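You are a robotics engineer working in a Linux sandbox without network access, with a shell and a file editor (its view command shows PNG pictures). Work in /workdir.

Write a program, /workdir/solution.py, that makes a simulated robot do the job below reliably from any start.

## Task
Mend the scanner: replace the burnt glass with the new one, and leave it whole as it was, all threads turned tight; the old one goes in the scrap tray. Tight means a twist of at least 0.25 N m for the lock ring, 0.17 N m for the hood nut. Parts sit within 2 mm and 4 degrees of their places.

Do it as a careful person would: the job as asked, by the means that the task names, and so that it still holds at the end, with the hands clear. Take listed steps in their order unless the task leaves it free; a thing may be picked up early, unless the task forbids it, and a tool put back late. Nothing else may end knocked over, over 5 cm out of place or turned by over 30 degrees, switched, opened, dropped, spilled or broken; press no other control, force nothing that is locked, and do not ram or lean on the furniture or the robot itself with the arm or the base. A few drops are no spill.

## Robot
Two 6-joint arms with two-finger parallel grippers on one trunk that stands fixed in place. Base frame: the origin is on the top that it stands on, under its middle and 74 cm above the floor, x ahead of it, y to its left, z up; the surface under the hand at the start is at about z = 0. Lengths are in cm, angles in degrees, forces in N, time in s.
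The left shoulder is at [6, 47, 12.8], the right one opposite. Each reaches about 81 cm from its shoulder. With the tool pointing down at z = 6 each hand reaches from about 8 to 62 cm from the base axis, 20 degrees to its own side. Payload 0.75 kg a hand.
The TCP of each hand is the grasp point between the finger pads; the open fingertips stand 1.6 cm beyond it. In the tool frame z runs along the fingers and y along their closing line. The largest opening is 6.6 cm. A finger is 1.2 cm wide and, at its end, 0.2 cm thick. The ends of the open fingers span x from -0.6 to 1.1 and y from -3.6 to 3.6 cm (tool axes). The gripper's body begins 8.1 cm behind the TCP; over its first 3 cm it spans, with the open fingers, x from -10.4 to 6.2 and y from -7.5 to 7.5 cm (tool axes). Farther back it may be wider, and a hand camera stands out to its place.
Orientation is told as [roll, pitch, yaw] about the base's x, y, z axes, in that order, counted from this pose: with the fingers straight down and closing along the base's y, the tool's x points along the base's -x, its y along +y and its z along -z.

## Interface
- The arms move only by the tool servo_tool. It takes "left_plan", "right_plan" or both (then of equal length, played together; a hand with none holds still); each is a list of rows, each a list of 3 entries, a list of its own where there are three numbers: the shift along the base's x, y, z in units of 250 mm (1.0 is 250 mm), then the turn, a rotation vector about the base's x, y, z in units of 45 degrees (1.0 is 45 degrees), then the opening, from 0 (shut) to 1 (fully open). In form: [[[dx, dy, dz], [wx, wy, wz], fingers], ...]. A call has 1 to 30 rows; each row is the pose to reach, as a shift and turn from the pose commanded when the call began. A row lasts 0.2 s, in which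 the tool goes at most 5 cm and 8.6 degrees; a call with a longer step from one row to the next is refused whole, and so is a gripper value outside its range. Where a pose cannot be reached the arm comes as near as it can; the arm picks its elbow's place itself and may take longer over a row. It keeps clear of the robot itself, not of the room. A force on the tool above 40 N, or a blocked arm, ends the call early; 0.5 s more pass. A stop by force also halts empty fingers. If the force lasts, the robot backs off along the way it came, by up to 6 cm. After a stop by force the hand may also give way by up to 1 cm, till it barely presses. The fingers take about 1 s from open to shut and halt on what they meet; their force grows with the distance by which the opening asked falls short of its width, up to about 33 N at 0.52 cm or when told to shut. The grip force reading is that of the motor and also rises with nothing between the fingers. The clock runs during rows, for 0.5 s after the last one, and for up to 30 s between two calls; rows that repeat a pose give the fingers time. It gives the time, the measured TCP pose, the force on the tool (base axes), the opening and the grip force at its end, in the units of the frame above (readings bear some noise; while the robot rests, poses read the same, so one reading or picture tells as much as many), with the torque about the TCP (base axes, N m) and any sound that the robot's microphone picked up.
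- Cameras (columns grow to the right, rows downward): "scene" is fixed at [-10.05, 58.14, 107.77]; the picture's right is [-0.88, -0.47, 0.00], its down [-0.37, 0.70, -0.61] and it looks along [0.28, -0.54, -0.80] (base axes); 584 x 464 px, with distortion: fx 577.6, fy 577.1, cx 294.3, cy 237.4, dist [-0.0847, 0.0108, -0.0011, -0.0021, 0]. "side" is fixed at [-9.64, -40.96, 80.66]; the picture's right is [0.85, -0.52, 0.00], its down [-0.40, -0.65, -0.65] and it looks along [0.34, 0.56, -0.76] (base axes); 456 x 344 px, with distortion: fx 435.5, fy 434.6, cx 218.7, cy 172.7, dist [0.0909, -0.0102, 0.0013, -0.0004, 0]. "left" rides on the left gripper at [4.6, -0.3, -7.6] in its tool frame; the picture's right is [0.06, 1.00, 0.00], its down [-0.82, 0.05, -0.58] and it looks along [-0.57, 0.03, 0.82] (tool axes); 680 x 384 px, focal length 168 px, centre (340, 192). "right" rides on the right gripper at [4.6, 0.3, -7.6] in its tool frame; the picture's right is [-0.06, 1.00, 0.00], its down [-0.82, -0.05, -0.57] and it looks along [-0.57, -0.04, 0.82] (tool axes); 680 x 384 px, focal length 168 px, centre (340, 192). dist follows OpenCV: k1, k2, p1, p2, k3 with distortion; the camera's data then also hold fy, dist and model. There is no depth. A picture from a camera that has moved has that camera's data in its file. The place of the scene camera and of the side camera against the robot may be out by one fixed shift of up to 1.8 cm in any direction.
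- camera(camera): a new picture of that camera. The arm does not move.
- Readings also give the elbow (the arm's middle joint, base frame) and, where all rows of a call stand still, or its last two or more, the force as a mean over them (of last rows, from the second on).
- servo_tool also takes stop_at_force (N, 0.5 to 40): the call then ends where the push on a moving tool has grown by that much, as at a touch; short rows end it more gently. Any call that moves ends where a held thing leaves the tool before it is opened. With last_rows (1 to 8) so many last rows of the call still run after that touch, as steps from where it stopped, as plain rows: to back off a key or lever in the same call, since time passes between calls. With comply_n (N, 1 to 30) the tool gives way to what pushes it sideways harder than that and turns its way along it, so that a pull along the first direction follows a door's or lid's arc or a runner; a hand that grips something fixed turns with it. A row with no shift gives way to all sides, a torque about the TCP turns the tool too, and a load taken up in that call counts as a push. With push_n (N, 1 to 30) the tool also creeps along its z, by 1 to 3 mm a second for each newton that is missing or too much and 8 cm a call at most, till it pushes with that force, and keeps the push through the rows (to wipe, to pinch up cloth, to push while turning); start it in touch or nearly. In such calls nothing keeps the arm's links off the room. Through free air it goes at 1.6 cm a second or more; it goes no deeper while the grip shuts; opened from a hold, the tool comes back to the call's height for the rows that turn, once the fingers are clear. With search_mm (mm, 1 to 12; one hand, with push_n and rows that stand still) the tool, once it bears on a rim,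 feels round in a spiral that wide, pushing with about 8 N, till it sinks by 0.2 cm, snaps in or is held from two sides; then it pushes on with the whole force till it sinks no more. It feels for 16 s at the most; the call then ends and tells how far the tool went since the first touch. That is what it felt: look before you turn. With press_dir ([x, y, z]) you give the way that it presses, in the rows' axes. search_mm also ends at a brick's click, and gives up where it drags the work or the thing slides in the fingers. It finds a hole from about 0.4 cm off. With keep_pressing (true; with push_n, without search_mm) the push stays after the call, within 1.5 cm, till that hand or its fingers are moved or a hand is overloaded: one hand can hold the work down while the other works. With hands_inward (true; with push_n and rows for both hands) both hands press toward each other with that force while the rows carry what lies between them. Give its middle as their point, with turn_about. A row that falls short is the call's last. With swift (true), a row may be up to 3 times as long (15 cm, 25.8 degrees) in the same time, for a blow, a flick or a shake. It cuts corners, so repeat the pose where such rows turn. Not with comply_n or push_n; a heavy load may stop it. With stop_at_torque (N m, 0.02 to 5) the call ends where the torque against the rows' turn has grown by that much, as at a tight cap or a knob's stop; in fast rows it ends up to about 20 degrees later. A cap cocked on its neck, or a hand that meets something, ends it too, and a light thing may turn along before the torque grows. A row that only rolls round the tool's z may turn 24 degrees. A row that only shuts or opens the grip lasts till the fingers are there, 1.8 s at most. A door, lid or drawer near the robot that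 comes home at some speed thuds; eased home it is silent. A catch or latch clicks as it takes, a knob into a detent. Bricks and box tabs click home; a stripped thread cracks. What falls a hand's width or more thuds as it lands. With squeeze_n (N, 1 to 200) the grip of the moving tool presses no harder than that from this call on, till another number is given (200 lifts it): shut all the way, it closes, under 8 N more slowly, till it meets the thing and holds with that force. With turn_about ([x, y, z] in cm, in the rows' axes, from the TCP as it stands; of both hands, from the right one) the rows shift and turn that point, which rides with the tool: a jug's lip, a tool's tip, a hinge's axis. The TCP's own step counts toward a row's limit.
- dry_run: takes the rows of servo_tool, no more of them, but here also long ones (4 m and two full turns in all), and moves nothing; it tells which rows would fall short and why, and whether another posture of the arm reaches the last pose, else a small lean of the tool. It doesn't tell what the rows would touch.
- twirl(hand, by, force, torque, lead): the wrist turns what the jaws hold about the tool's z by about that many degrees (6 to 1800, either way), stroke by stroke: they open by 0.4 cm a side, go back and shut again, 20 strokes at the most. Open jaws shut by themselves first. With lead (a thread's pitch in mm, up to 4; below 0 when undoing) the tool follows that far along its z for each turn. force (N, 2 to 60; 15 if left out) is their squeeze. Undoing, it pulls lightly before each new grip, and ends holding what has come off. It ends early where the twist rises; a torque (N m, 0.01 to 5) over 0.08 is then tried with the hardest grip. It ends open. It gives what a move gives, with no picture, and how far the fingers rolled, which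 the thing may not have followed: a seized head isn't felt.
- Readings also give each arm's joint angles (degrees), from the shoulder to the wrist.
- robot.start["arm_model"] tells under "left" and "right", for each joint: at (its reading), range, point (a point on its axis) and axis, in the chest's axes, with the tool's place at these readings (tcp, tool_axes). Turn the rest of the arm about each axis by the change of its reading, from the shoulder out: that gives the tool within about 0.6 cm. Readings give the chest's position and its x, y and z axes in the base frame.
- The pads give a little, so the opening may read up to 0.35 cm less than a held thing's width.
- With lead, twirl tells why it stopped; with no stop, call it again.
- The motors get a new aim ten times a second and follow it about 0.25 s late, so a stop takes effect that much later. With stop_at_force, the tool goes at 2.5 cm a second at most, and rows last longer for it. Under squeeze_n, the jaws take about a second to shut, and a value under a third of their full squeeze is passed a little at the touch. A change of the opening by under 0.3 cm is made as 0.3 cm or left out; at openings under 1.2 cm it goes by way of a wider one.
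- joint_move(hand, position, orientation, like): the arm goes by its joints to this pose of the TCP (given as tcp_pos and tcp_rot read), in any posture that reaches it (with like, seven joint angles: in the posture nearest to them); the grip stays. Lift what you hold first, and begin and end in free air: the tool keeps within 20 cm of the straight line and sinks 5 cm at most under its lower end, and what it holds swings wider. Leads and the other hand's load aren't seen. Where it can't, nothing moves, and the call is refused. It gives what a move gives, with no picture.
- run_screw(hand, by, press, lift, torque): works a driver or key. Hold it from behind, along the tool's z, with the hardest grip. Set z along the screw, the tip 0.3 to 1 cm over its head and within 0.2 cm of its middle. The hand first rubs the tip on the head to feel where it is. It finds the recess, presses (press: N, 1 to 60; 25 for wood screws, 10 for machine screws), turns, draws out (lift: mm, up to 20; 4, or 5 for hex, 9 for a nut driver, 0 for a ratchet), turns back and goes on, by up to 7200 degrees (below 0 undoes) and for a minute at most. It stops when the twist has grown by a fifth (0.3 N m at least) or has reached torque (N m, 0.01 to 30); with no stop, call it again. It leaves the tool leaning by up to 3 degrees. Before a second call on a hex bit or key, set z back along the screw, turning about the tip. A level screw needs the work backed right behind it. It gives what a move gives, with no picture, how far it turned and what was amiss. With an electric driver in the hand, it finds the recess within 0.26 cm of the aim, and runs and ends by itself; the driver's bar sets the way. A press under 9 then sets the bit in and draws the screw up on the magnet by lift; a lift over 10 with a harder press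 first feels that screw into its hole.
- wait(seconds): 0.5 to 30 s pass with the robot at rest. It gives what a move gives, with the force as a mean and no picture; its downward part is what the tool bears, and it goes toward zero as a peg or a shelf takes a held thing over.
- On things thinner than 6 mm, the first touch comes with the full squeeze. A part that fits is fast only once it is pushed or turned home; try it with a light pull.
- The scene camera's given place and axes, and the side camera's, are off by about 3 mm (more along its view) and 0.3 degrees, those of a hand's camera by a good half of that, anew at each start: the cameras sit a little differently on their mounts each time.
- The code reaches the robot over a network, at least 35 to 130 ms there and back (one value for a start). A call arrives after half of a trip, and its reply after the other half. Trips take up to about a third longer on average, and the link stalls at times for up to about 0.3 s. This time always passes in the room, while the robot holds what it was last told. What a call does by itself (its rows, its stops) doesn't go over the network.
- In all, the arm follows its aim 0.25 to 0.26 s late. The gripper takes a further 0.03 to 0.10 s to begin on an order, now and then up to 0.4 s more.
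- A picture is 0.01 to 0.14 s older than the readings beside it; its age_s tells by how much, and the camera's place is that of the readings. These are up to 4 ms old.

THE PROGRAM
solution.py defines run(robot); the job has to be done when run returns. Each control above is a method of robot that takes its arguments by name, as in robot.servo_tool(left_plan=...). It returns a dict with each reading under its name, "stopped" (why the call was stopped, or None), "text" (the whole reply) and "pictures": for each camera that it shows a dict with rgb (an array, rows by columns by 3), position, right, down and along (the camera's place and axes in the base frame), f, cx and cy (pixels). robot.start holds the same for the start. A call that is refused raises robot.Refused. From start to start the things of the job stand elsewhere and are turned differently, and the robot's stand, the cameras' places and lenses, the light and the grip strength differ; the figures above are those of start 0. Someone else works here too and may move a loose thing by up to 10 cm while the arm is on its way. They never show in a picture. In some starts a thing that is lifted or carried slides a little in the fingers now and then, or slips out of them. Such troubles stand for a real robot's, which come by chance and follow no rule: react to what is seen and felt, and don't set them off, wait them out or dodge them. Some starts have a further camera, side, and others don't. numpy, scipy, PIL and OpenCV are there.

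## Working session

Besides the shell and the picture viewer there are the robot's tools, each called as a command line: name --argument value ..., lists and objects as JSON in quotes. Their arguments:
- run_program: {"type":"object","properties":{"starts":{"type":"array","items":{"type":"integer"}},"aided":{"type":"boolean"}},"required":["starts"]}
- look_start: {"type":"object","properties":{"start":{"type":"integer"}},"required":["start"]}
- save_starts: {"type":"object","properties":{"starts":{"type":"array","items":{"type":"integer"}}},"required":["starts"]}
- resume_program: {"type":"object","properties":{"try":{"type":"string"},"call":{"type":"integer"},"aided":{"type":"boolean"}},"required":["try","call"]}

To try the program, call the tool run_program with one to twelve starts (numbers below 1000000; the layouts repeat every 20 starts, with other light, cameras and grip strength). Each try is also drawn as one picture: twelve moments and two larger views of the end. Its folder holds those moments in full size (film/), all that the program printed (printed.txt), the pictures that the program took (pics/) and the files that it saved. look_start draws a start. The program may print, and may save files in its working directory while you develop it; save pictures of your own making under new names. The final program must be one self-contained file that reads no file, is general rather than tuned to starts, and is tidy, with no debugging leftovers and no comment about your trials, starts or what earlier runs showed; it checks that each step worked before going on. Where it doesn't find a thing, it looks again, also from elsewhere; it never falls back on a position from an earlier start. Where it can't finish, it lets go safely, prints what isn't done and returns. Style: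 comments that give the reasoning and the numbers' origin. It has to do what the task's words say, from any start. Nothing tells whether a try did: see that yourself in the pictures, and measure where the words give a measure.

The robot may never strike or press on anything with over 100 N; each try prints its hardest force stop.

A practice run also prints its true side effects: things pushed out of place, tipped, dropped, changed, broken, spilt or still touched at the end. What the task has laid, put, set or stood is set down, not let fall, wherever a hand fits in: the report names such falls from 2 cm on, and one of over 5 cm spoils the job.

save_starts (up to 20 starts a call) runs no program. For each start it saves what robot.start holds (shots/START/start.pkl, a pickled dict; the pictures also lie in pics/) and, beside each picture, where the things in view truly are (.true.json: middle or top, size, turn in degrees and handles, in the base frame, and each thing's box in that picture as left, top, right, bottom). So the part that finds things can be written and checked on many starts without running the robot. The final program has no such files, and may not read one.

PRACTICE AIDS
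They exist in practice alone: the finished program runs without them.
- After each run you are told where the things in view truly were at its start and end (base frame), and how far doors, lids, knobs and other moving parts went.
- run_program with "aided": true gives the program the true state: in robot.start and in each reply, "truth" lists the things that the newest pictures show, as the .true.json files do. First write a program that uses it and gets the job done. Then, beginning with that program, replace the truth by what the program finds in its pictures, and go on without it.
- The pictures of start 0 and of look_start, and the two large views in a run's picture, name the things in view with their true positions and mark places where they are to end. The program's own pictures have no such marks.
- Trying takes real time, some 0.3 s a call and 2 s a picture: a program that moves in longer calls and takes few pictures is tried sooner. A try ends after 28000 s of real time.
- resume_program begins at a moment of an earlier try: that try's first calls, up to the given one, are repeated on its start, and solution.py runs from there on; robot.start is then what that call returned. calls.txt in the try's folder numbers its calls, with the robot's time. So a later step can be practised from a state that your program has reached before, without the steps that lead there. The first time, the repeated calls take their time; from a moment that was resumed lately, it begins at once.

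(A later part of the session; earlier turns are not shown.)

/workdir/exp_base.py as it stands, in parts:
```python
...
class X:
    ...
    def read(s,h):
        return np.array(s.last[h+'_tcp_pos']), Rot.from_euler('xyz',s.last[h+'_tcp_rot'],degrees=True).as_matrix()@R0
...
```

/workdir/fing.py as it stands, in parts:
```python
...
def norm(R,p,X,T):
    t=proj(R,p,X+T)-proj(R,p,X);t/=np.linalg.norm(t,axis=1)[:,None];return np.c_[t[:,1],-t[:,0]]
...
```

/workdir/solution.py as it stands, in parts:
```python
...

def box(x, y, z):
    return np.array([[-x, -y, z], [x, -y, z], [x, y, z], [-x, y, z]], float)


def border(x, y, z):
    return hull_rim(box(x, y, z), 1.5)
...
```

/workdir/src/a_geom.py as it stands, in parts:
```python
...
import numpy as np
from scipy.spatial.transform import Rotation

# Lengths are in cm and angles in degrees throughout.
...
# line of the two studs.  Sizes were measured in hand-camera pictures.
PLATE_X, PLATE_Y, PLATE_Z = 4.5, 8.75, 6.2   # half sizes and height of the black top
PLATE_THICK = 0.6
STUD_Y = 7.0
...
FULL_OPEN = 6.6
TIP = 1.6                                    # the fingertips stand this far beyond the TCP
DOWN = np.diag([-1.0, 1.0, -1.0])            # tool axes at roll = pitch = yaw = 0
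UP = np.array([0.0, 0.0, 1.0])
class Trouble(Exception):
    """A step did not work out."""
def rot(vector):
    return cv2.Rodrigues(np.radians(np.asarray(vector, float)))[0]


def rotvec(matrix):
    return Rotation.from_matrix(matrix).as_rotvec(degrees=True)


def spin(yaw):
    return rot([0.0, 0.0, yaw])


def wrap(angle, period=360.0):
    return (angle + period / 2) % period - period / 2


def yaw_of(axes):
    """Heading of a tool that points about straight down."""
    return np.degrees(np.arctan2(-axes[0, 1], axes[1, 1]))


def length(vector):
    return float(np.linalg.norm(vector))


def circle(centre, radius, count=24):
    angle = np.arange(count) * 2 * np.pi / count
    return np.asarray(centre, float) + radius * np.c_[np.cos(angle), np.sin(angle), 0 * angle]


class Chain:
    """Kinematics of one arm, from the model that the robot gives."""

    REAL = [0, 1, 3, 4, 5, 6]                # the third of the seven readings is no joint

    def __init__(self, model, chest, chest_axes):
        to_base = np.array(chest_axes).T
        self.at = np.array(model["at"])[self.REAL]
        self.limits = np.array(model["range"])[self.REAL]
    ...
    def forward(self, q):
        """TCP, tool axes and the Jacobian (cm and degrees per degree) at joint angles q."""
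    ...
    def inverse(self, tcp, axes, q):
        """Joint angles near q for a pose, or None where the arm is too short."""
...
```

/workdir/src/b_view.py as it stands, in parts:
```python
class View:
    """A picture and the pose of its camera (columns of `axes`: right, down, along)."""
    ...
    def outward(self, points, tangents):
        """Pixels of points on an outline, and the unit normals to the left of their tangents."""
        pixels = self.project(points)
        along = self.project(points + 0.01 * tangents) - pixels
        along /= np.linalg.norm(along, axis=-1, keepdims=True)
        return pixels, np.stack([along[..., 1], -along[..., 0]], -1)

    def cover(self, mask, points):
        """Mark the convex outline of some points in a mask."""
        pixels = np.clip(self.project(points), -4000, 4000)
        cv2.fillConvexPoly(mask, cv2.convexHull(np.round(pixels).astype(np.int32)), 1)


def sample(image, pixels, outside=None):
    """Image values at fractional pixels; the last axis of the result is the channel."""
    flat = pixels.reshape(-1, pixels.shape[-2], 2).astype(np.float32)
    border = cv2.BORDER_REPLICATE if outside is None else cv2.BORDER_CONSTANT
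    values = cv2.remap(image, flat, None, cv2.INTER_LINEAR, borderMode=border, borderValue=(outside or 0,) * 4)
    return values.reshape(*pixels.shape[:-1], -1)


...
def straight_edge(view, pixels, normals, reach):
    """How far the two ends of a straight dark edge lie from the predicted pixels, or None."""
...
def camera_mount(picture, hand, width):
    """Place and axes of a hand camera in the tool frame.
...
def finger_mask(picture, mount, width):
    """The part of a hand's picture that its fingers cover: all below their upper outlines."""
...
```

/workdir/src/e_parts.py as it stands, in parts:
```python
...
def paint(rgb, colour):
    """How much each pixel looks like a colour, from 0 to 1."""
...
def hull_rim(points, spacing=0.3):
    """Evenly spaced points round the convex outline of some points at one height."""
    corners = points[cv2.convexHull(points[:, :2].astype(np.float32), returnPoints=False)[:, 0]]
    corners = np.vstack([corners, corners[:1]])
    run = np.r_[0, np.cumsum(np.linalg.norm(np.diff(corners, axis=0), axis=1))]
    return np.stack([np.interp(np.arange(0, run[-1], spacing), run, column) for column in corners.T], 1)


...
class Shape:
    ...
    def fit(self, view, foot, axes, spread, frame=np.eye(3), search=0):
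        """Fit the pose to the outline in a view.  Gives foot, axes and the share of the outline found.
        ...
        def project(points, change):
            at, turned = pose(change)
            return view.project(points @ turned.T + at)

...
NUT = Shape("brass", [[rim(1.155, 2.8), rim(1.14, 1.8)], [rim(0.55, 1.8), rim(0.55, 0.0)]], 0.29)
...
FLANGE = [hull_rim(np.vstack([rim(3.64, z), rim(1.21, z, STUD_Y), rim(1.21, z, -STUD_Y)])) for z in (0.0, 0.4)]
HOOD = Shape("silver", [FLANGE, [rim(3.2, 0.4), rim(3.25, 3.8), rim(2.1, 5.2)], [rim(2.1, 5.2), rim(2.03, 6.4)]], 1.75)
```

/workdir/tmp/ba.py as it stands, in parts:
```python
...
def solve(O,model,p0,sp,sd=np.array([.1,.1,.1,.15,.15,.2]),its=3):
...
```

```bash
cd /workdir; cp -r src tmp/src_old; python3 - <<'E'
s=open('src/a_geom.py').read()
s=s.replace('''from scipy.spatial.transform import Rotation
''','''from scipy.spatial import ConvexHull
from scipy.spatial.transform import Rotation
''')
s=s.replace("PLATE_X, PLATE_Y, PLATE_Z = 4.5, 8.75, 6.2 ","PLATE_X, PLATE_Y, PLATE_Z = 4.53, 8.77, 6.2").replace("PLATE_THICK = 0.6","PLATE_THICK = 1.0")
s=s.replace('''def wrap(angle''','''def facing(yaw):
    """Axes of a tool that points straight down."""
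    return spin(yaw) @ DOWN


def wrap(angle''')
s=s.replace('''class Chain:''','''def box(x, y, z):
    return np.array([[-x, -y, z], [x, -y, z], [x, y, z], [-x, y, z]], float)


class Chain:''')
s=s.replace('''def yaw_of(axes):
    """Heading of a tool that points about straight down."""''','''def tilt_of(axes):
    """The angle between a part's axis and the vertical."""
    return np.degrees(np.arccos(np.clip(axes[2, 2], -1, 1)))


def yaw_of(axes):
    """Heading of an upright part, or of a tool that points about straight down."""''')
open('src/a_geom.py','w').write(s)
E
cat > src/c_arm.py <<'E'


class Arm:
    """One arm.  It keeps its command in joint angles and makes up for the joints' friction."""

    # A moving joint trails its command by about this much (low ends of measured values,
    # since too much would overshoot).
    FRICTION = np.array([0.22, 0.6, 0.33, 0.1, 0.08, 0.3])
    ROLL = 160.0                              # the wrist rolls 175 degrees each way

    def __init__(self, robot, side, survey):
        self.robot, self.side, self.survey = robot, side, survey
        start = robot.start
        self.chain = Chain(start["arm_model"][side], np.array(start["chest position"]), start["chest axes"])
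        self.roll_sense = np.sign(self.chain.axes[5, 2])
        self.mount = None
        self.opening = start[side + "_gripper_width"]
        self.load = np.zeros(6)               # the share of the command that friction is holding back
        self.note(start)
        self.command = self.chain.inverse(self.read_tcp, facing(round(yaw_of(self.read_axes) / 5) * 5), self.q)
        self.sag = self.command - self.q

    def note(self, reply):
        def get(name):
            return np.array(reply[f"{self.side}_{name}"])

        self.read_tcp = get("tcp_pos")
        self.read_axes = Rotation.from_euler("xyz", get("tcp_rot"), degrees=True).as_matrix() @ DOWN
        self.force, self.torque = get("wrist_force"), get("wrist_torque")
        self.width = float(get("gripper_width"))
        q = get("joint angles")[Chain.REAL]
        # The pose is read more finely than the joint angles.
        fine = self.chain.inverse(self.read_tcp, self.read_axes, q)
        self.q = q if fine is None else fine

    def pose(self):
        """True TCP and tool axes, as far as the pictures have told."""
        return self.chain.forward(self.q + self.survey.offsets(self.side))[:2]

    def camera(self, errors):
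        """The hand camera's place and axes, given the errors of the joints and of its own turn."""
        tcp, axes, _ = self.chain.forward(self.q + errors[:6])
        tips, turned = tcp + TIP * axes[:, 2], axes @ rot(errors[6:])   # the fingertips fix its place
        return tips + turned @ (self.mount[0] - TIP * UP), turned @ self.mount[1]

    def look(self):
        picture = self.robot.camera(camera=self.side)["pictures"][self.side]
        if self.mount is None:
            self.mount = camera_mount(picture, self.side, self.width)
        if self.mount is None:
            raise Trouble(f"the {self.side} camera does not show its fingers")
        view = View(picture, *self.camera(self.survey.errors(self.side)))
        view.hidden = finger_mask(picture, self.mount, self.width)
        return view

    def rows(self, commands, openings):
        tcp, axes, _ = self.chain.forward(self.command)
        poses = [self.chain.forward(command) for command in commands]
        return {self.side + "_plan": [[list((to - tcp) / 25), list(rotvec(to_axes @ axes.T) / 45), min(opening / FULL_OPEN, 1.0)]
                                      for (to, to_axes, _), opening in zip(poses, openings)]}

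    def send(self, commands, opening=None, **options):
        """Play joint commands, one a row.  Tells whether a stop that was asked for ended them."""
        self.opening = self.opening if opening is None else opening
        for first in range(0, len(commands), 30):
            some = commands[first:first + 30]
            self.note(reply := self.robot.servo_tool(**self.rows(some, [self.opening] * len(some)), **options))
            if reply["stopped"]:
                # The robot does not tell where its command stands now: near the arm is the best guess.
                self.command, self.load = self.q + self.sag, np.zeros(6)
                if "stop_at_torque" in options and "torque" in reply["stopped"]:
                    return True
                raise Trouble(reply["stopped"])
            for command in some:
                self.load = np.clip(self.load + command - self.command, -self.FRICTION, self.FRICTION)
                self.command = np.array(command)
        return False

    def follow(self, path, opening=None, free=True):
        """Go through joint angles (as read), leading each joint by its friction.

        In free air, what is left of the gap to the command is the arm's sag."""
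        commands, load = [], self.load
        before = self.q if free else self.command - self.sag - load
        travel = np.abs(path[-1] - before)[:5].max()
        for q in path:
            moving = np.abs(q - before) > 0.02
            load = np.where(moving, np.sign(q - before) * self.FRICTION, load)
            before = np.where(moving, q, before)
            commands.append(q + self.sag + load)
        self.send(commands + commands[-1:], opening)
        if free:
            self.sag += min(0.6 + 0.02 * travel, 1.0) * (self.command - self.q - self.load - self.sag)

    def bearing(self, point):
        away = point[:2] - self.chain.shoulder[:2]
        return np.degrees(np.arctan2(away[1], away[0]))

    def roll_for(self, tcp, axes):
        """How far the tool is turned against the arm's own heading, counter-clockwise from above."""
        return wrap(yaw_of(axes) - self.bearing(tcp))

    def joints_for(self, tcp, axes):
        """Joint angles (as read) that truly give a pose, or None."""
        near = self.chain.at.copy()
        near[0] += (self.bearing(tcp) - self.bearing(self.chain.tcp)) * np.sign(self.chain.axes[0, 2])
        near[5] += (self.roll_for(tcp, axes) - self.roll_for(self.chain.tcp, self.chain.tool)) * self.roll_sense
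        q = self.chain.inverse(tcp, axes, near)
        return None if q is None else q - self.survey.offsets(self.side)

    def reaches(self, tcp, axes):
        """Whether a pose leaves all joints some room.  The elbow is straight at a reading of 11 degrees."""
        q = self.joints_for(tcp, axes)
        return q is not None and q[2] > 30 and bool((np.abs(q - self.chain.limits.mean(1)) < np.ptp(self.chain.limits, axis=1) / 2 - 5).all())

    def line(self, start, end, speed):
        """Poses along a straight line, starting and ending gently, turning the way that the wrist allows."""
        (now, now_axes), (tcp, axes) = start, end
        turn = self.roll_for(tcp, axes) - self.roll_for(now, now_axes)
        turn += wrap(yaw_of(axes) - yaw_of(now_axes) - turn)
        lean = rotvec(axes @ (spin(turn) @ now_axes).T)
        count = int(np.ceil(1.5 * max(length(tcp - now) / speed, (abs(turn) + length(lean)) / 6.5, 0.6)))
        times = np.arange(1, count + 1) / count
        return [(now + t * (tcp - now), rot(t * lean) @ spin(t * turn) @ now_axes) for t in times ** 2 * (3 - 2 * times)]

    def trace(self, poses, opening=None, free=True):
        path = [self.joints_for(*pose) for pose in poses]
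        if any(q is None for q in path):
            raise Trouble(f"the {self.side} arm is too short")
        self.follow(path, opening, free)

    def move(self, tcp, axes, opening=None, speed=3.5, free=True):
        self.trace(self.line(self.pose(), (tcp, axes), speed), opening, free)

    def settle(self, point, axes, tip=np.zeros(3), within=0.06, height=0.25, lean=1.0):
        """Bring a point of the tool (`tip`) to a place, with the tool's axes about as given.

        The big joints stick and then jump by a millimetre, so the last correction is left
        to the wrist, at the price of a slight lean."""
        scale, stress = 1 / np.array([within, within, height, lean, lean, 0.8]), np.array([5, 5, 1, 1, 1, 1])
        for _ in range(5):
            tcp, now_axes, jacobian = self.chain.forward(self.q + self.survey.offsets(self.side))
            lever = now_axes @ tip
            jacobian[:3] += np.radians(np.cross(jacobian[3:].T, lever)).T
            error = np.r_[point - tcp - lever, rotvec(axes @ now_axes.T)] * scale
            if np.abs(error).max() < 1:
                return
            for joints in ([3, 4, 5], [0, 3, 4, 5], [1, 2, 3, 4, 5], [0, 1, 2, 3, 4, 5]):
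                effect = jacobian[:, joints] * scale[:, None]
                step = np.zeros(6)
                step[joints] = np.linalg.lstsq(effect * stress[:, None], error * stress, rcond=None)[0]
                if np.abs(error - effect @ step[joints]).max() < 0.8:
                    break
            self.follow([self.q + step * k for k in np.linspace(0, 1, 2 + int(np.abs(step).max() / 2))[1:]])

    def grip(self, opening, **options):
        self.send([self.command] * 2, opening, **options)

    def relax(self):
        """Take all push out of the command; friction keeps the arm where it is."""
        self.send([self.q + self.sag])
        self.load = np.zeros(6)

    def rise(self, height):
        """The change of the joints that lifts the tool by a little."""
        return np.linalg.solve(self.chain.forward(self.q + self.survey.offsets(self.side))[2], [0, 0, height, 0, 0, 0])

    @property
    def roll(self):
        return self.q[5] * self.roll_sense

    def stroke(self, angle, rise=0.0, pace=23.0, **options):
        """Roll the wrist, counter-clockwise from above for a positive angle, while rising."""
        change = self.rise(rise)
        change[5] += angle * self.roll_sense
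        count = max(int(np.ceil(abs(angle) / pace)), 1)
        return self.send([self.command + change * k / count for k in range(1, count + 1)], **options)
E
cat > src/d_survey.py <<'E'


class Survey:
    """A Kalman filter for the scanner's place and the errors of the joint readings.

    The scanner is screwed to the table and its black top is a sharp rectangle.  Each
    picture of it tells where the hand truly is; a fixed offset in each joint carries
    that over to other poses."""

    ARM = [1.0, 1.0, 1.0, 2.5, 2.5, 2.0, 0.2, 0.2, 0.2]          # spread of six offsets and the camera's turn
    DRIFT = np.array([0.03, 0.03, 0.03, 0.06, 0.06, 0.06, 0, 0, 0])   # play in the gears, from picture to picture

    def __init__(self):
        self.state = np.zeros(21)             # the scanner's x, y and yaw; the left arm; the right arm
        self.cov = np.diag(np.array([1.2, 1.2, 3.0] + 2 * self.ARM) ** 2)

    @staticmethod
    def span(side):
        return slice(3, 12) if side == "left" else slice(12, 21)

    def errors(self, side):
        return self.state[self.span(side)]

    def offsets(self, side):
        return self.errors(side)[:6]

    @property
    def axes(self):
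        return spin(self.state[2])

    def place(self, points):
        """Points of the scanner's frame in the base frame."""
        return np.asarray(points, float) @ self.axes.T + [*self.state[:2], 0.0]

    def aim(self, view, arm, state):
        """Set a view's camera pose, in the scanner's frame, for a state."""
        position, axes = arm.camera(state[self.span(arm.side)])
        back = spin(-state[2])
        view.position, view.axes = back @ (position - [*state[:2], 0.0]), back @ axes

    @staticmethod
    def plate_edges(view, solids):
        """The stretches of the top's four edges that a view (in the scanner's frame) shows."""
        hidden = view.hidden.copy()
        for solid in solids:
            view.cover(hidden, solid)
        hidden = cv2.dilate(hidden, np.ones((7, 7), np.uint8)).astype(np.float32)
        hidden[:4] = hidden[-4:] = hidden[:, :4] = hidden[:, -4:] = 1
        corners = box(PLATE_X, PLATE_Y, PLATE_Z)
        for a, b in zip(corners, np.roll(corners, -1, 0)):
            tangent = (b - a) / length(b - a)
            points = a + np.arange(0.3, length(b - a) - 0.29, 0.2)[:, None] * tangent
            beyond = (view.position - a) @ np.cross(tangent, UP)
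            if beyond > 0:                    # seen from outside, the black ends at the plate's lower edge
                points = points - PLATE_THICK * UP
            points = points[sample(hidden, view.project(points))[:, 0] == 0]
            if len(points) >= 8:
                yield points, -tangent

    def absorb(self, view, arm, state, points, targets, normals, noise):
        """The state, its covariance and the misfits once points have been seen on lines in a view."""
        def misfit(trial):
            self.aim(view, arm, trial)
            return ((targets - view.project(points)) * normals).sum(1)

        spread, units = noise, np.eye(len(state))
        for _ in range(4):
            error, slope = misfit(state), np.zeros((len(points), len(state)))
            for k in [0, 1, 2, *range(len(state))[self.span(arm.side)]]:
                slope[:, k] = (error - misfit(state + 1e-3 * units[k])) / 1e-3
            gain = self.cov @ slope.T @ np.linalg.inv(slope @ self.cov @ slope.T + np.diag(spread ** 2))
            state = self.state + gain @ (error + slope @ (state - self.state))
            error = misfit(state)
            spread = noise * np.sqrt(1 + (error / noise / 2) ** 4)       # a false edge loses its say
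        cov = self.cov - gain @ slope @ self.cov
        return state, (cov + cov.T) / 2, error

    def update(self, view, arm, solids, rough=None):
        """Correct the state from a hand's view, in which `solids` hide some of the plate.

        `rough` is the scanner's foot and axes as that view suggests, for a first picture.
        Gives the number of edges that agreed; the view gets its corrected pose."""
        span, state, agreed = self.span(arm.side), self.state, 0
        self.cov[span, span] += np.diag(self.DRIFT ** 2)
        solids = [(solid - self.place([0, 0, 0])) @ self.axes for solid in solids]
        if rough:
            corners = np.repeat(box(PLATE_X, PLATE_Y, PLATE_Z), 2, 0)
            targets = view.project(corners @ rough[1].T + rough[0])
            state = self.absorb(view, arm, state, corners, targets, np.tile(np.eye(2), (4, 1)), np.full(8, 3.0))[0]
        for reach in (9, 4, 2) if rough else (5, 2):
            self.aim(view, arm, state)
            seen = []
            for points, tangent in self.plate_edges(view, solids):
                pixels, normals = view.outward(points, tangent)
                edge = straight_edge(view, pixels, normals, reach)
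                for end, offset in zip((0, -1), edge[0] if edge else ()):
                    # Blur makes the black look 0.2 pixels larger.
                    seen.append((points[end], pixels[end] + (offset - 0.2) * normals[end], normals[end],
                                 np.hypot(0.3, 0.8 / np.sqrt(edge[1]))))
            if not seen:
                agreed = 0
                break
            points, targets, normals, noise = map(np.array, zip(*seen))
            state, cov, error = self.absorb(view, arm, state, points, targets, normals, noise)
            agreed = int((np.abs(error) < 2.5 * noise).reshape(-1, 2).all(1).sum())
        if agreed >= (3 if rough else 2):
            self.state, self.cov = state, cov
        view.position, view.axes = arm.camera(self.errors(arm.side))
        return agreed
E
cat > src/f_room.py <<'E'


GRID = 0.25
TABLE = np.stack(np.meshgrid(np.arange(-12, 72, GRID), np.arange(-52, 52, GRID), indexing="ij"), -1)


def plane(view, colour, z):
    """A colour's map over the table, were it all at one height."""
    return sample(colour, view.project(np.dstack([TABLE, np.full(TABLE.shape[:2], z)])), outside=0)[..., 0]


def match(view, probes, yaws=(0,), z=0.0, near=None):
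    """Score, foot and axes of the pose at which a pattern of coloured points fits a view best.

    A probe is a colour, a weight (below 0 where that colour must not be) and points."""
    rows, columns = TABLE.shape[:2]
    score, pad = np.zeros((len(yaws), rows, columns), np.float32), int(30 / GRID)
    for colour, weight, points in probes:
        seen = paint(view.rgb, colour) * (view.hidden == 0)
        for height in set(points[:, 2]):
            level = np.pad(plane(view, seen, z + height), pad) * np.float32(weight / len(points))
            for layer, yaw in zip(score, yaws):
                for i, j, _ in np.round(points[points[:, 2] == height] @ spin(yaw).T / GRID).astype(int) + pad:
                    layer += level[i:i + rows, j:j + columns]
    far = 0.0 if near is None else 0.015 * np.linalg.norm(TABLE - near[:2], axis=2)
    k, i, j = np.unravel_index((score - far).argmax(), score.shape)
    return float(score[k, i, j]), np.r_[TABLE[i, j], z], spin(yaws[k])


def border(x, y, z):
    return hull_rim(box(x, y, z), 1.5)


def on_leaflet(across, up):
    """Points in the plane of the leaflet's face, whose top is 26.5 high and leans back by 14.7."""
    return np.array([[z * 14.7 / 26.5, y, max(z, 0.0)] for y in across for z in up])


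def probes_for(shape):
    """A part's colour on its top and not round it; the hood's flange tells its heading."""
    inside, outside = circle([0, 0, shape.height], (shape.bore + shape.radius) / 2), circle([0, 0, shape.height], shape.radius + 0.8)
    if shape is HOOD:
        inside, outside = np.vstack([inside, FLANGE[1][::3] * [0.85, 0.97, 1]]), FLANGE[0][::3] * [1.3, 1.12, 1]
    return [(shape.colour, 1.0, inside), (shape.colour, -1.0, outside)]


SCANNER_PROBES = [("brass", 0.5, np.vstack([circle([0, y, 9.4], 0.75, 8) for y in (-STUD_Y, STUD_Y)])),
                  ("black", 0.5, border(PLATE_X - 0.5, PLATE_Y - 0.5, PLATE_Z)),
                  ("black", -0.5, border(PLATE_X + 1.0, PLATE_Y + 1.0, PLATE_Z))]
TRAY_PROBES = [("red", 1.0, np.vstack([border(6.1, 4.6, 2.6), border(3.5, 2.0, 0.4)])), ("red", -1.0, border(7.6, 6.1, 2.6))]
ALONG, RUNGS = np.arange(-20, 21, 4), np.arange(0.7, 26, 5)
LEAFLET_PROBES = [("paper", 1.0, np.vstack([on_leaflet(ALONG, RUNGS), on_leaflet(ALONG, [0.7]), on_leaflet([-20.3, 20.3], RUNGS)])),
                  ("paper", -0.7, np.vstack([on_leaflet(ALONG, [-1.5, 27.5]), on_leaflet([-22, 22], RUNGS)])),
                  ("table", 0.3, on_leaflet(ALONG, [-2.0]))]


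def column(*rings):
    """A convex body from rings (x, y, z, radius)."""
    return np.vstack([circle(ring[:3], ring[3], 12) for ring in rings])


class Thing:
    """Something in the room: convex bodies in its own frame, and its pose (None until it is found)."""

    def __init__(self, name, bodies, probes=None, yaws=(0,), foot=None):
        self.name, self.bodies, self.probes, self.yaws = name, bodies, probes, yaws
        self.planes = [np.unique(ConvexHull(body[::1 + len(body) // 40]).equations.round(3), axis=0) for body in bodies]
        self.foot, self.axes = foot, np.eye(3)

    def solids(self):
        return [body @ self.axes.T + self.foot for body in self.bodies]

    def distance(self, points):
        """No more than the distance of each point from the thing."""
        local = (points - self.foot) @ self.axes
        return np.min([(local @ planes[:, :3].T + planes[:, 3]).max(-1) for planes in self.planes], 0)


class Part(Thing):
    """A part of the scanner, and how it is handled."""

    def __init__(self, name, shape, seat, gates, grip, opening, squeeze, tight=None, twist=0.0, mounted=True):
        super().__init__(name, shape.bodies, probes_for(shape), range(-90, 90, 6) if shape is HOOD else (0,))
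        self.shape = shape
        self.seat = np.array(seat, float)     # where its foot comes to rest (on a thread: its start), in the scanner's frame
        self.gates = gates                    # the heights of what it has to pass on the way there
        self.grip, self.opening, self.squeeze = grip, opening, squeeze   # the TCP's height over its foot, and the fingers
        self.tight, self.twist = tight, twist                            # a thread's end and the torque asked for
        self.mounted = mounted
        self.place = self.seat * [1, 1, 0] + (tight or seat[2]) * UP     # its foot while it is mounted
        self.grasp = None                     # the tool's axes in its frame, if it is not round


class Room:
    """What stands on the table, and where there is room."""

    def __init__(self, robot, survey):
        self.robot, self.survey = robot, survey
        self.scanner = Thing("scanner", [np.vstack([box(4.6, 10.4, 0), box(4.6, 8.8, PLATE_Z)]), column((0, 0, 6, 2.3), (0, 0, 7.8, 2.3))]
                             + [column((0, y, 6, 0.3), (0, y, 7.5, 0.3)) for y in (-STUD_Y, STUD_Y)], SCANNER_PROBES, range(-90, 90, 5))
        self.tray = Thing("scrap tray", [np.vstack([box(6.5, 5.0, 0), box(6.5, 5.0, 2.6)])], TRAY_PROBES, range(-90, 90, 6))
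        self.leaflet = Thing("leaflet", [np.vstack([on_leaflet([-21, 21], [0, 26.5]), box(9.7, 21, 0) + [9.7, 0, 0]])],
                             LEAFLET_PROBES, range(-44, 45, 2))
        # The robot's own mast leans back from its foot; each arm stands on a plate.
        bodies = [column((0, 0, 0, 5), (0, 0, 10, 5)), column((-1, 0, 10, 2.5), (-10, 0, 45, 2.5))]
        for side in ("left", "right"):
            x, y, _ = robot.start["arm_model"][side]["point"][1]
            bodies += [column((x, y, 0, 11.5), (x, y, 2, 11.5)), column((x, y, 0, 7), (x, y, 16, 6))]
        self.body = Thing("robot", bodies, foot=np.zeros(3))
        self.parts = []
        self.green = np.zeros(TABLE.shape[:2], bool)

    def things(self, *but):
        """All whose place is known.  What is mounted follows the survey."""
        if self.scanner.foot is not None:
            self.scanner.foot, self.scanner.axes = self.survey.place([0, 0, 0]), self.survey.axes
            for part in self.parts:
                if part.mounted:
                    part.foot, part.axes = self.survey.place(part.place), self.survey.axes
        return [thing for thing in (self.scanner, self.tray, self.leaflet, self.body, *self.parts)
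                if thing.foot is not None and thing not in but]

    def clearance(self, points, *but):
        """The least distance of each set of points from all things."""
        return np.min([thing.distance(points).min(-1) for thing in self.things(*but)], 0)

    def on_scanner(self):
        return [solid for thing in self.things() if getattr(thing, "mounted", False) for solid in thing.solids()] + self.scanner.solids()[1:]

    def fixed_views(self):
        for camera in ("scene", "side"):
            if camera in self.robot.start["pictures"]:
                yield View(self.robot.camera(camera=camera)["pictures"][camera])

    def note_table(self, view):
        self.green |= plane(view, paint(view.rgb, "table"), 0.0) > 0.5

    def spot(self, thing, view):
        """Score, foot and axes of a thing's best match in a view, away from all else that is known."""
        hidden = view.hidden
        view.hidden = np.zeros_like(hidden)
        for other in self.things(thing, self.body) if thing not in (self.scanner, self.leaflet) else ():
            for solid in other.solids():
                view.cover(view.hidden, solid)
        view.hidden = cv2.dilate(view.hidden, np.ones((9, 9), np.uint8)) | hidden
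        found = match(view, thing.probes, thing.yaws, near=thing.foot)
        view.hidden = hidden
        return found

    def free_places(self, part):
        """Feet of the places where the table was seen bare under and round a part, nearest to its seat first."""
        bare = cv2.distanceTransform(self.green.astype(np.uint8), cv2.DIST_L2, 3) * GRID
        feet = TABLE[::6, ::6][bare[::6, ::6] > min(part.shape.reach, 4.0) + 1.0]
        feet = np.c_[feet, np.zeros(len(feet))]
        return feet[np.argsort(np.linalg.norm(feet - self.survey.place(part.seat), axis=1))]
E
```

```text
(no output)
```

```bash
cd /workdir; python3 - <<'E'
s=open('src/c_arm.py').read()
old=s[s.index("    def rows(self"):s.index("    def follow(self")]
new='''    def rows(self, commands, openings):
        tcp, axes, _ = self.chain.forward(self.command)
        rows = []
        for command, opening in zip(commands, openings):
            to, to_axes, _ = self.chain.forward(command)
            rows.append([list((to - tcp) / 25), list(rotvec(to_axes @ axes.T) / 45), min(opening / FULL_OPEN, 1.0)])
        return {self.side + "_plan": rows}

    def send(self, commands, openings=None, **options):
        """Play joint commands, one a row.  Tells whether a stop that was asked for ended them."""
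        openings = openings or [self.opening] * len(commands)
        for first in range(0, len(commands), 30):
            batch = slice(first, first + 30)
            reply = self.robot.servo_tool(**self.rows(commands[batch], openings[batch]), **options)
            self.note(reply)
            self.opening = openings[batch][-1]
            if reply["stopped"]:
                # The robot does not tell where its command stands now: near the arm is the best guess.
                self.command, self.load = self.q + self.sag, np.zeros(6)
                if "stop_at_torque" in options and "torque" in reply["stopped"]:
                    return True
                raise Trouble(reply["stopped"])
            for command in commands[batch]:
                self.load = np.clip(self.load + command - self.command, -self.FRICTION, self.FRICTION)
                self.command = np.array(command)
        return False

'''
s=s.replace(old,new)
s=s.replace("self.send(commands + commands[-1:], opening)","self.send(commands + commands[-1:], opening and [opening] * (len(commands) + 1))")
old=s[s.index("    def grip(self"):s.index("    def rise(self")]
new='''    def grip(self, opening, **options):
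        """Take all push out of the command (friction keeps the arm where it is), then work the fingers."""
        self.send([self.q + self.sag] * 3, [self.opening, self.opening, opening], **options)
        self.load = np.zeros(6)

'''
s=s.replace(old,new)
open('src/c_arm.py','w').write(s)
E
cat > src/g_hand.py <<'E'


PITCH = 0.1                                   # both threads rise by a millimetre a turn


def gripper(opening):
    """Points on the outside of the gripper, in the tool frame: fingers, their rail, the camera and the wrist."""
    fingers = [[x, side * (opening / 2 + out), z] for side in (-1, 1) for x in (-1.0, 1.2)
               for out, z in ((0.2, TIP), (1.0, 0.0), (1.9, -2.0), (3.2, -4.0))]
    rail = [[x, y, z] for x in (-3, 4) for y in (-7.5, -3.5, 0, 3.5, 7.5) for z in (-6, -11)]
    camera = [[x, y, z] for x in (6.2, -8, -12) for y in (-2.5, 2.5) for z in (-8, -14)]
    return np.vstack([fingers, rail, camera, circle([0, 0, -21], 5, 8)])


class Hand(Arm):
    """An arm that finds its way between things, and takes, puts and screws parts."""

    def __init__(self, robot, side, room):
        super().__init__(robot, side, room.survey)
        self.room = room
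        self.held = None                      # the part in the fingers,
        self.tip = self.hold = None           # and its foot and axes in the tool frame
        self.surveyed = False
        self.edges = 0                        # how many edges of the scanner the last picture showed

    # Seeing

    def see(self):
        """A picture.  It corrects the pose of the load in the fingers, and of the hand near the scanner."""
        view = self.look()
        tcp, axes = self.pose()
        if self.held:
            shape = self.held.shape
            self.check_width(self.held)
            # The pads fix the load but for sliding between them and tipping about their closing line.
            spread = [0.5, 0.1, 0.3, 1.0, 1.5 if shape is NUT else 4.0, 3.0 if shape is HOOD else 0.01]
            foot, turned, found = shape.fit(view, tcp + axes @ self.tip, axes @ self.hold, spread, axes, 15)
            if found > 0.3:
                self.tip, self.hold = axes.T @ (foot - tcp), axes.T @ turned
            for body in shape.bodies:
                view.cover(view.hidden, (body @ self.hold.T + self.tip) @ axes.T + tcp)
        self.edges = 0
        if self.surveyed and (np.abs((tcp - self.survey.place([0, 0, 0])) @ self.survey.axes) < [PLATE_X, PLATE_Y, 22]).all():
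            self.edges = self.survey.update(view, self, self.room.on_scanner())
        return view

    def check_width(self, part):
        # The pads give by up to 0.35 cm.
        if not -0.5 < self.width - 2 * part.shape.radius < 0.3:
            raise Trouble(f"the fingers do not hold the {part.name}")

    def foot(self):
        tcp, axes = self.pose()
        return tcp + axes @ self.tip

    # Getting about

    def outline(self, poses, opening):
        """Points on the gripper and its load at some poses."""
        points = gripper(max(opening, self.width * bool(self.held)))
        if self.held:
            points = np.vstack([points, self.held.shape.points[::5] @ self.hold.T + self.tip])
        return np.array([points @ axes.T + tcp for tcp, axes in poses])

    def travel(self, tcp, axes, opening=None):
        """Go to a pose in free air: straight, over things, or by way of the room near the shoulder."""
        start, end, ways = self.pose(), (tcp, axes), []
        wide = max(self.opening, opening or 0.0)
        for level, pull in product((0, 8, 12, 16, 20, 30), (0.0, 0.25, 0.5)):
            stops = [(np.r_[at[:2], max(at[2], level)], turned) for at, turned in (start, end)]
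            if pull:
                half = self.line(*stops, 1.0)
                at, turned = half[len(half) // 2]
                aside = at + pull * (self.chain.shoulder - at) * [1, 1, 0]
                stops.insert(1, (aside, spin(self.bearing(aside) - self.bearing(at)) @ turned))
            if not all(self.reaches(*stop) for stop in stops if stop[0][2] == level or pull):
                continue
            legs = [(a, b) for a, b in zip([start] + stops, stops + [end]) if length(a[0] - b[0]) + length(a[1] - b[1]) > 1e-6]
            poses = [start] + [pose for leg in legs for pose in self.line(*leg, 3.0)]
            free = self.room.clearance(self.outline(poses, wide))
            run = np.r_[0, np.cumsum([length(b[0] - a[0]) for a, b in zip(poses, poses[1:])])]
            # The ends may lie close to things; from there on the gap has to grow to 2.5 cm.
            lack = np.max(np.minimum(2.5, np.minimum(free[0] + 0.3 * run, free[-1] + 0.3 * (run[-1] - run))) - free)
            ways.append((lack + 0.01 * run[-1], poses[1:], free.min() < min(0.5, free[0], free[-1])))
            if lack < 0.05:
                break
        _, poses, blocked = min(ways, key=lambda way: way[0])
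        if blocked:
            raise Trouble(f"the {self.side} hand finds no free way")
        if poses:
            self.trace(poses, opening)

    def lookout(self, turn, radius=24.0, height=31.0):
        """A pose in front of the shoulder, turned towards the table's middle; by default above the leaflet."""
        heading = turn if self.side == "right" else -turn
        return np.r_[self.chain.shoulder[:2], height] + spin(heading) @ [radius, 0, 0], facing(heading)

    def rest(self):
        if length(self.pose()[0] - self.lookout(10)[0]) > 3:
            self.travel(*self.lookout(10))

    def stance(self, options, lift, opening, *but, least=0.5):
        """Of some poses, the one with the most room that the arm reaches, also higher up by `lift`; or None."""
        free = self.room.clearance(self.outline(options, opening), *but)
        merit = [min(gap, 2.5) - abs(self.roll_for(*pose)) / 200 - tilt_of(-pose[1]) / 10 for gap, pose in zip(free, options)]
        for k in np.argsort(merit)[::-1]:
            tcp, axes = options[k]
            if free[k] > least and self.reaches(tcp, axes) and self.reaches(tcp + lift * UP, axes) and self.allowed(tcp, axes):
                return tcp, axes
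        return None

    def allowed(self, tcp, axes):
        """Near its own stand, the robot has the last word on whether the hand may be there."""
        if length((tcp - self.chain.shoulder)[:2]) > 25 and length(tcp[:2]) > 18:
            return True
        path = [self.joints_for(tcp + height * UP, axes) for height in (12, 0)]
        return path[0] is not None and "fall short" not in self.robot.dry_run(**self.rows(path, [FULL_OPEN] * 2))["text"]

    def headings(self, part):
        """Over the scanner, the camera sees the most of its edges along a diagonal, from the outside."""
        return [self.survey.state[2] + yaw for yaw in (-135, -45, 45, 135) if yaw * part.seat[1] <= 0]

    def grasp(self, part, mounted):
        """The best pose to take a part, where it stands or on its seat; or None."""
        foot, turned = (self.survey.place(part.place), self.survey.axes) if mounted else (part.foot, part.axes)
        if part.grasp is not None:
            turns = [turned @ part.grasp]
        elif not mounted:
            turns = [facing(yaw) for yaw in range(0, 360, 15)]
        else:
            # Leaning about the fingers' closing line makes the arm longer, but is no way to turn a thread.
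            turns = [facing(yaw) @ rot([0, lean, 0]) for yaw in self.headings(part) for lean in ([0] if part.tight else [0, -10, 10])]
        near = [thing for thing in self.room.things() if thing is self.room.scanner or getattr(thing, "mounted", False)]
        lift = part.gates[0] + 1.0 - foot[2] if mounted else 5.0
        return self.stance([(foot + part.grip * UP, axes) for axes in turns], lift, part.opening, part, *near * mounted)

    def take_bearings(self):
        """Find the errors of this arm's joints from pictures of the scanner."""
        end = self.survey.place([0, STUD_Y * np.sign((self.chain.shoulder - self.survey.place([0, 0, 0])) @ self.survey.axes[:, 1]), 0])
        middle, good = self.survey.place([0, 0, 0]), 0
        inward = np.degrees(np.arctan2(*(middle - end)[1::-1]))
        for share, height, turn in ((0.7, 18, 45), (0.7, 17, -45), (1.0, 16, 0), (0.5, 19, 70), (0.5, 19, -70), (1.2, 20, 20)):
            pose = middle + share * (end - middle) + height * UP, facing(inward + turn)
            if not self.reaches(*pose):
                continue
            self.travel(*pose)
            if self.surveyed:
                self.see()
            else:
                view = self.look()
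                probes = SCANNER_PROBES[1:]
                score, foot, axes = match(view, probes, self.survey.state[2] + np.arange(-12, 13, 2), near=middle)
                self.edges = self.survey.update(view, self, self.room.on_scanner(), (foot, axes)) if score > 0.15 else 0
            self.surveyed |= self.edges >= 3
            good += self.edges >= 3
            if good == 2:
                return
        self.surveyed = False
        raise Trouble(f"the {self.side} camera does not make out the scanner")

    # Taking

    def approach(self, part):
        """Bring the open fingers round a part.  Tells whether it was there."""
        shape = part.shape
        for gap in (2.0, 0.7) if part.mounted else (4.0, 3.5, 3.0, 0.7):
            pose = self.grasp(part, part.mounted) if gap > 1 else (part.foot + part.grip * UP, pose[1])
            if pose is None:
                raise Trouble(f"the {self.side} hand cannot get at the {part.name}")
        return True
E
echo
```

```text
(no output)
```

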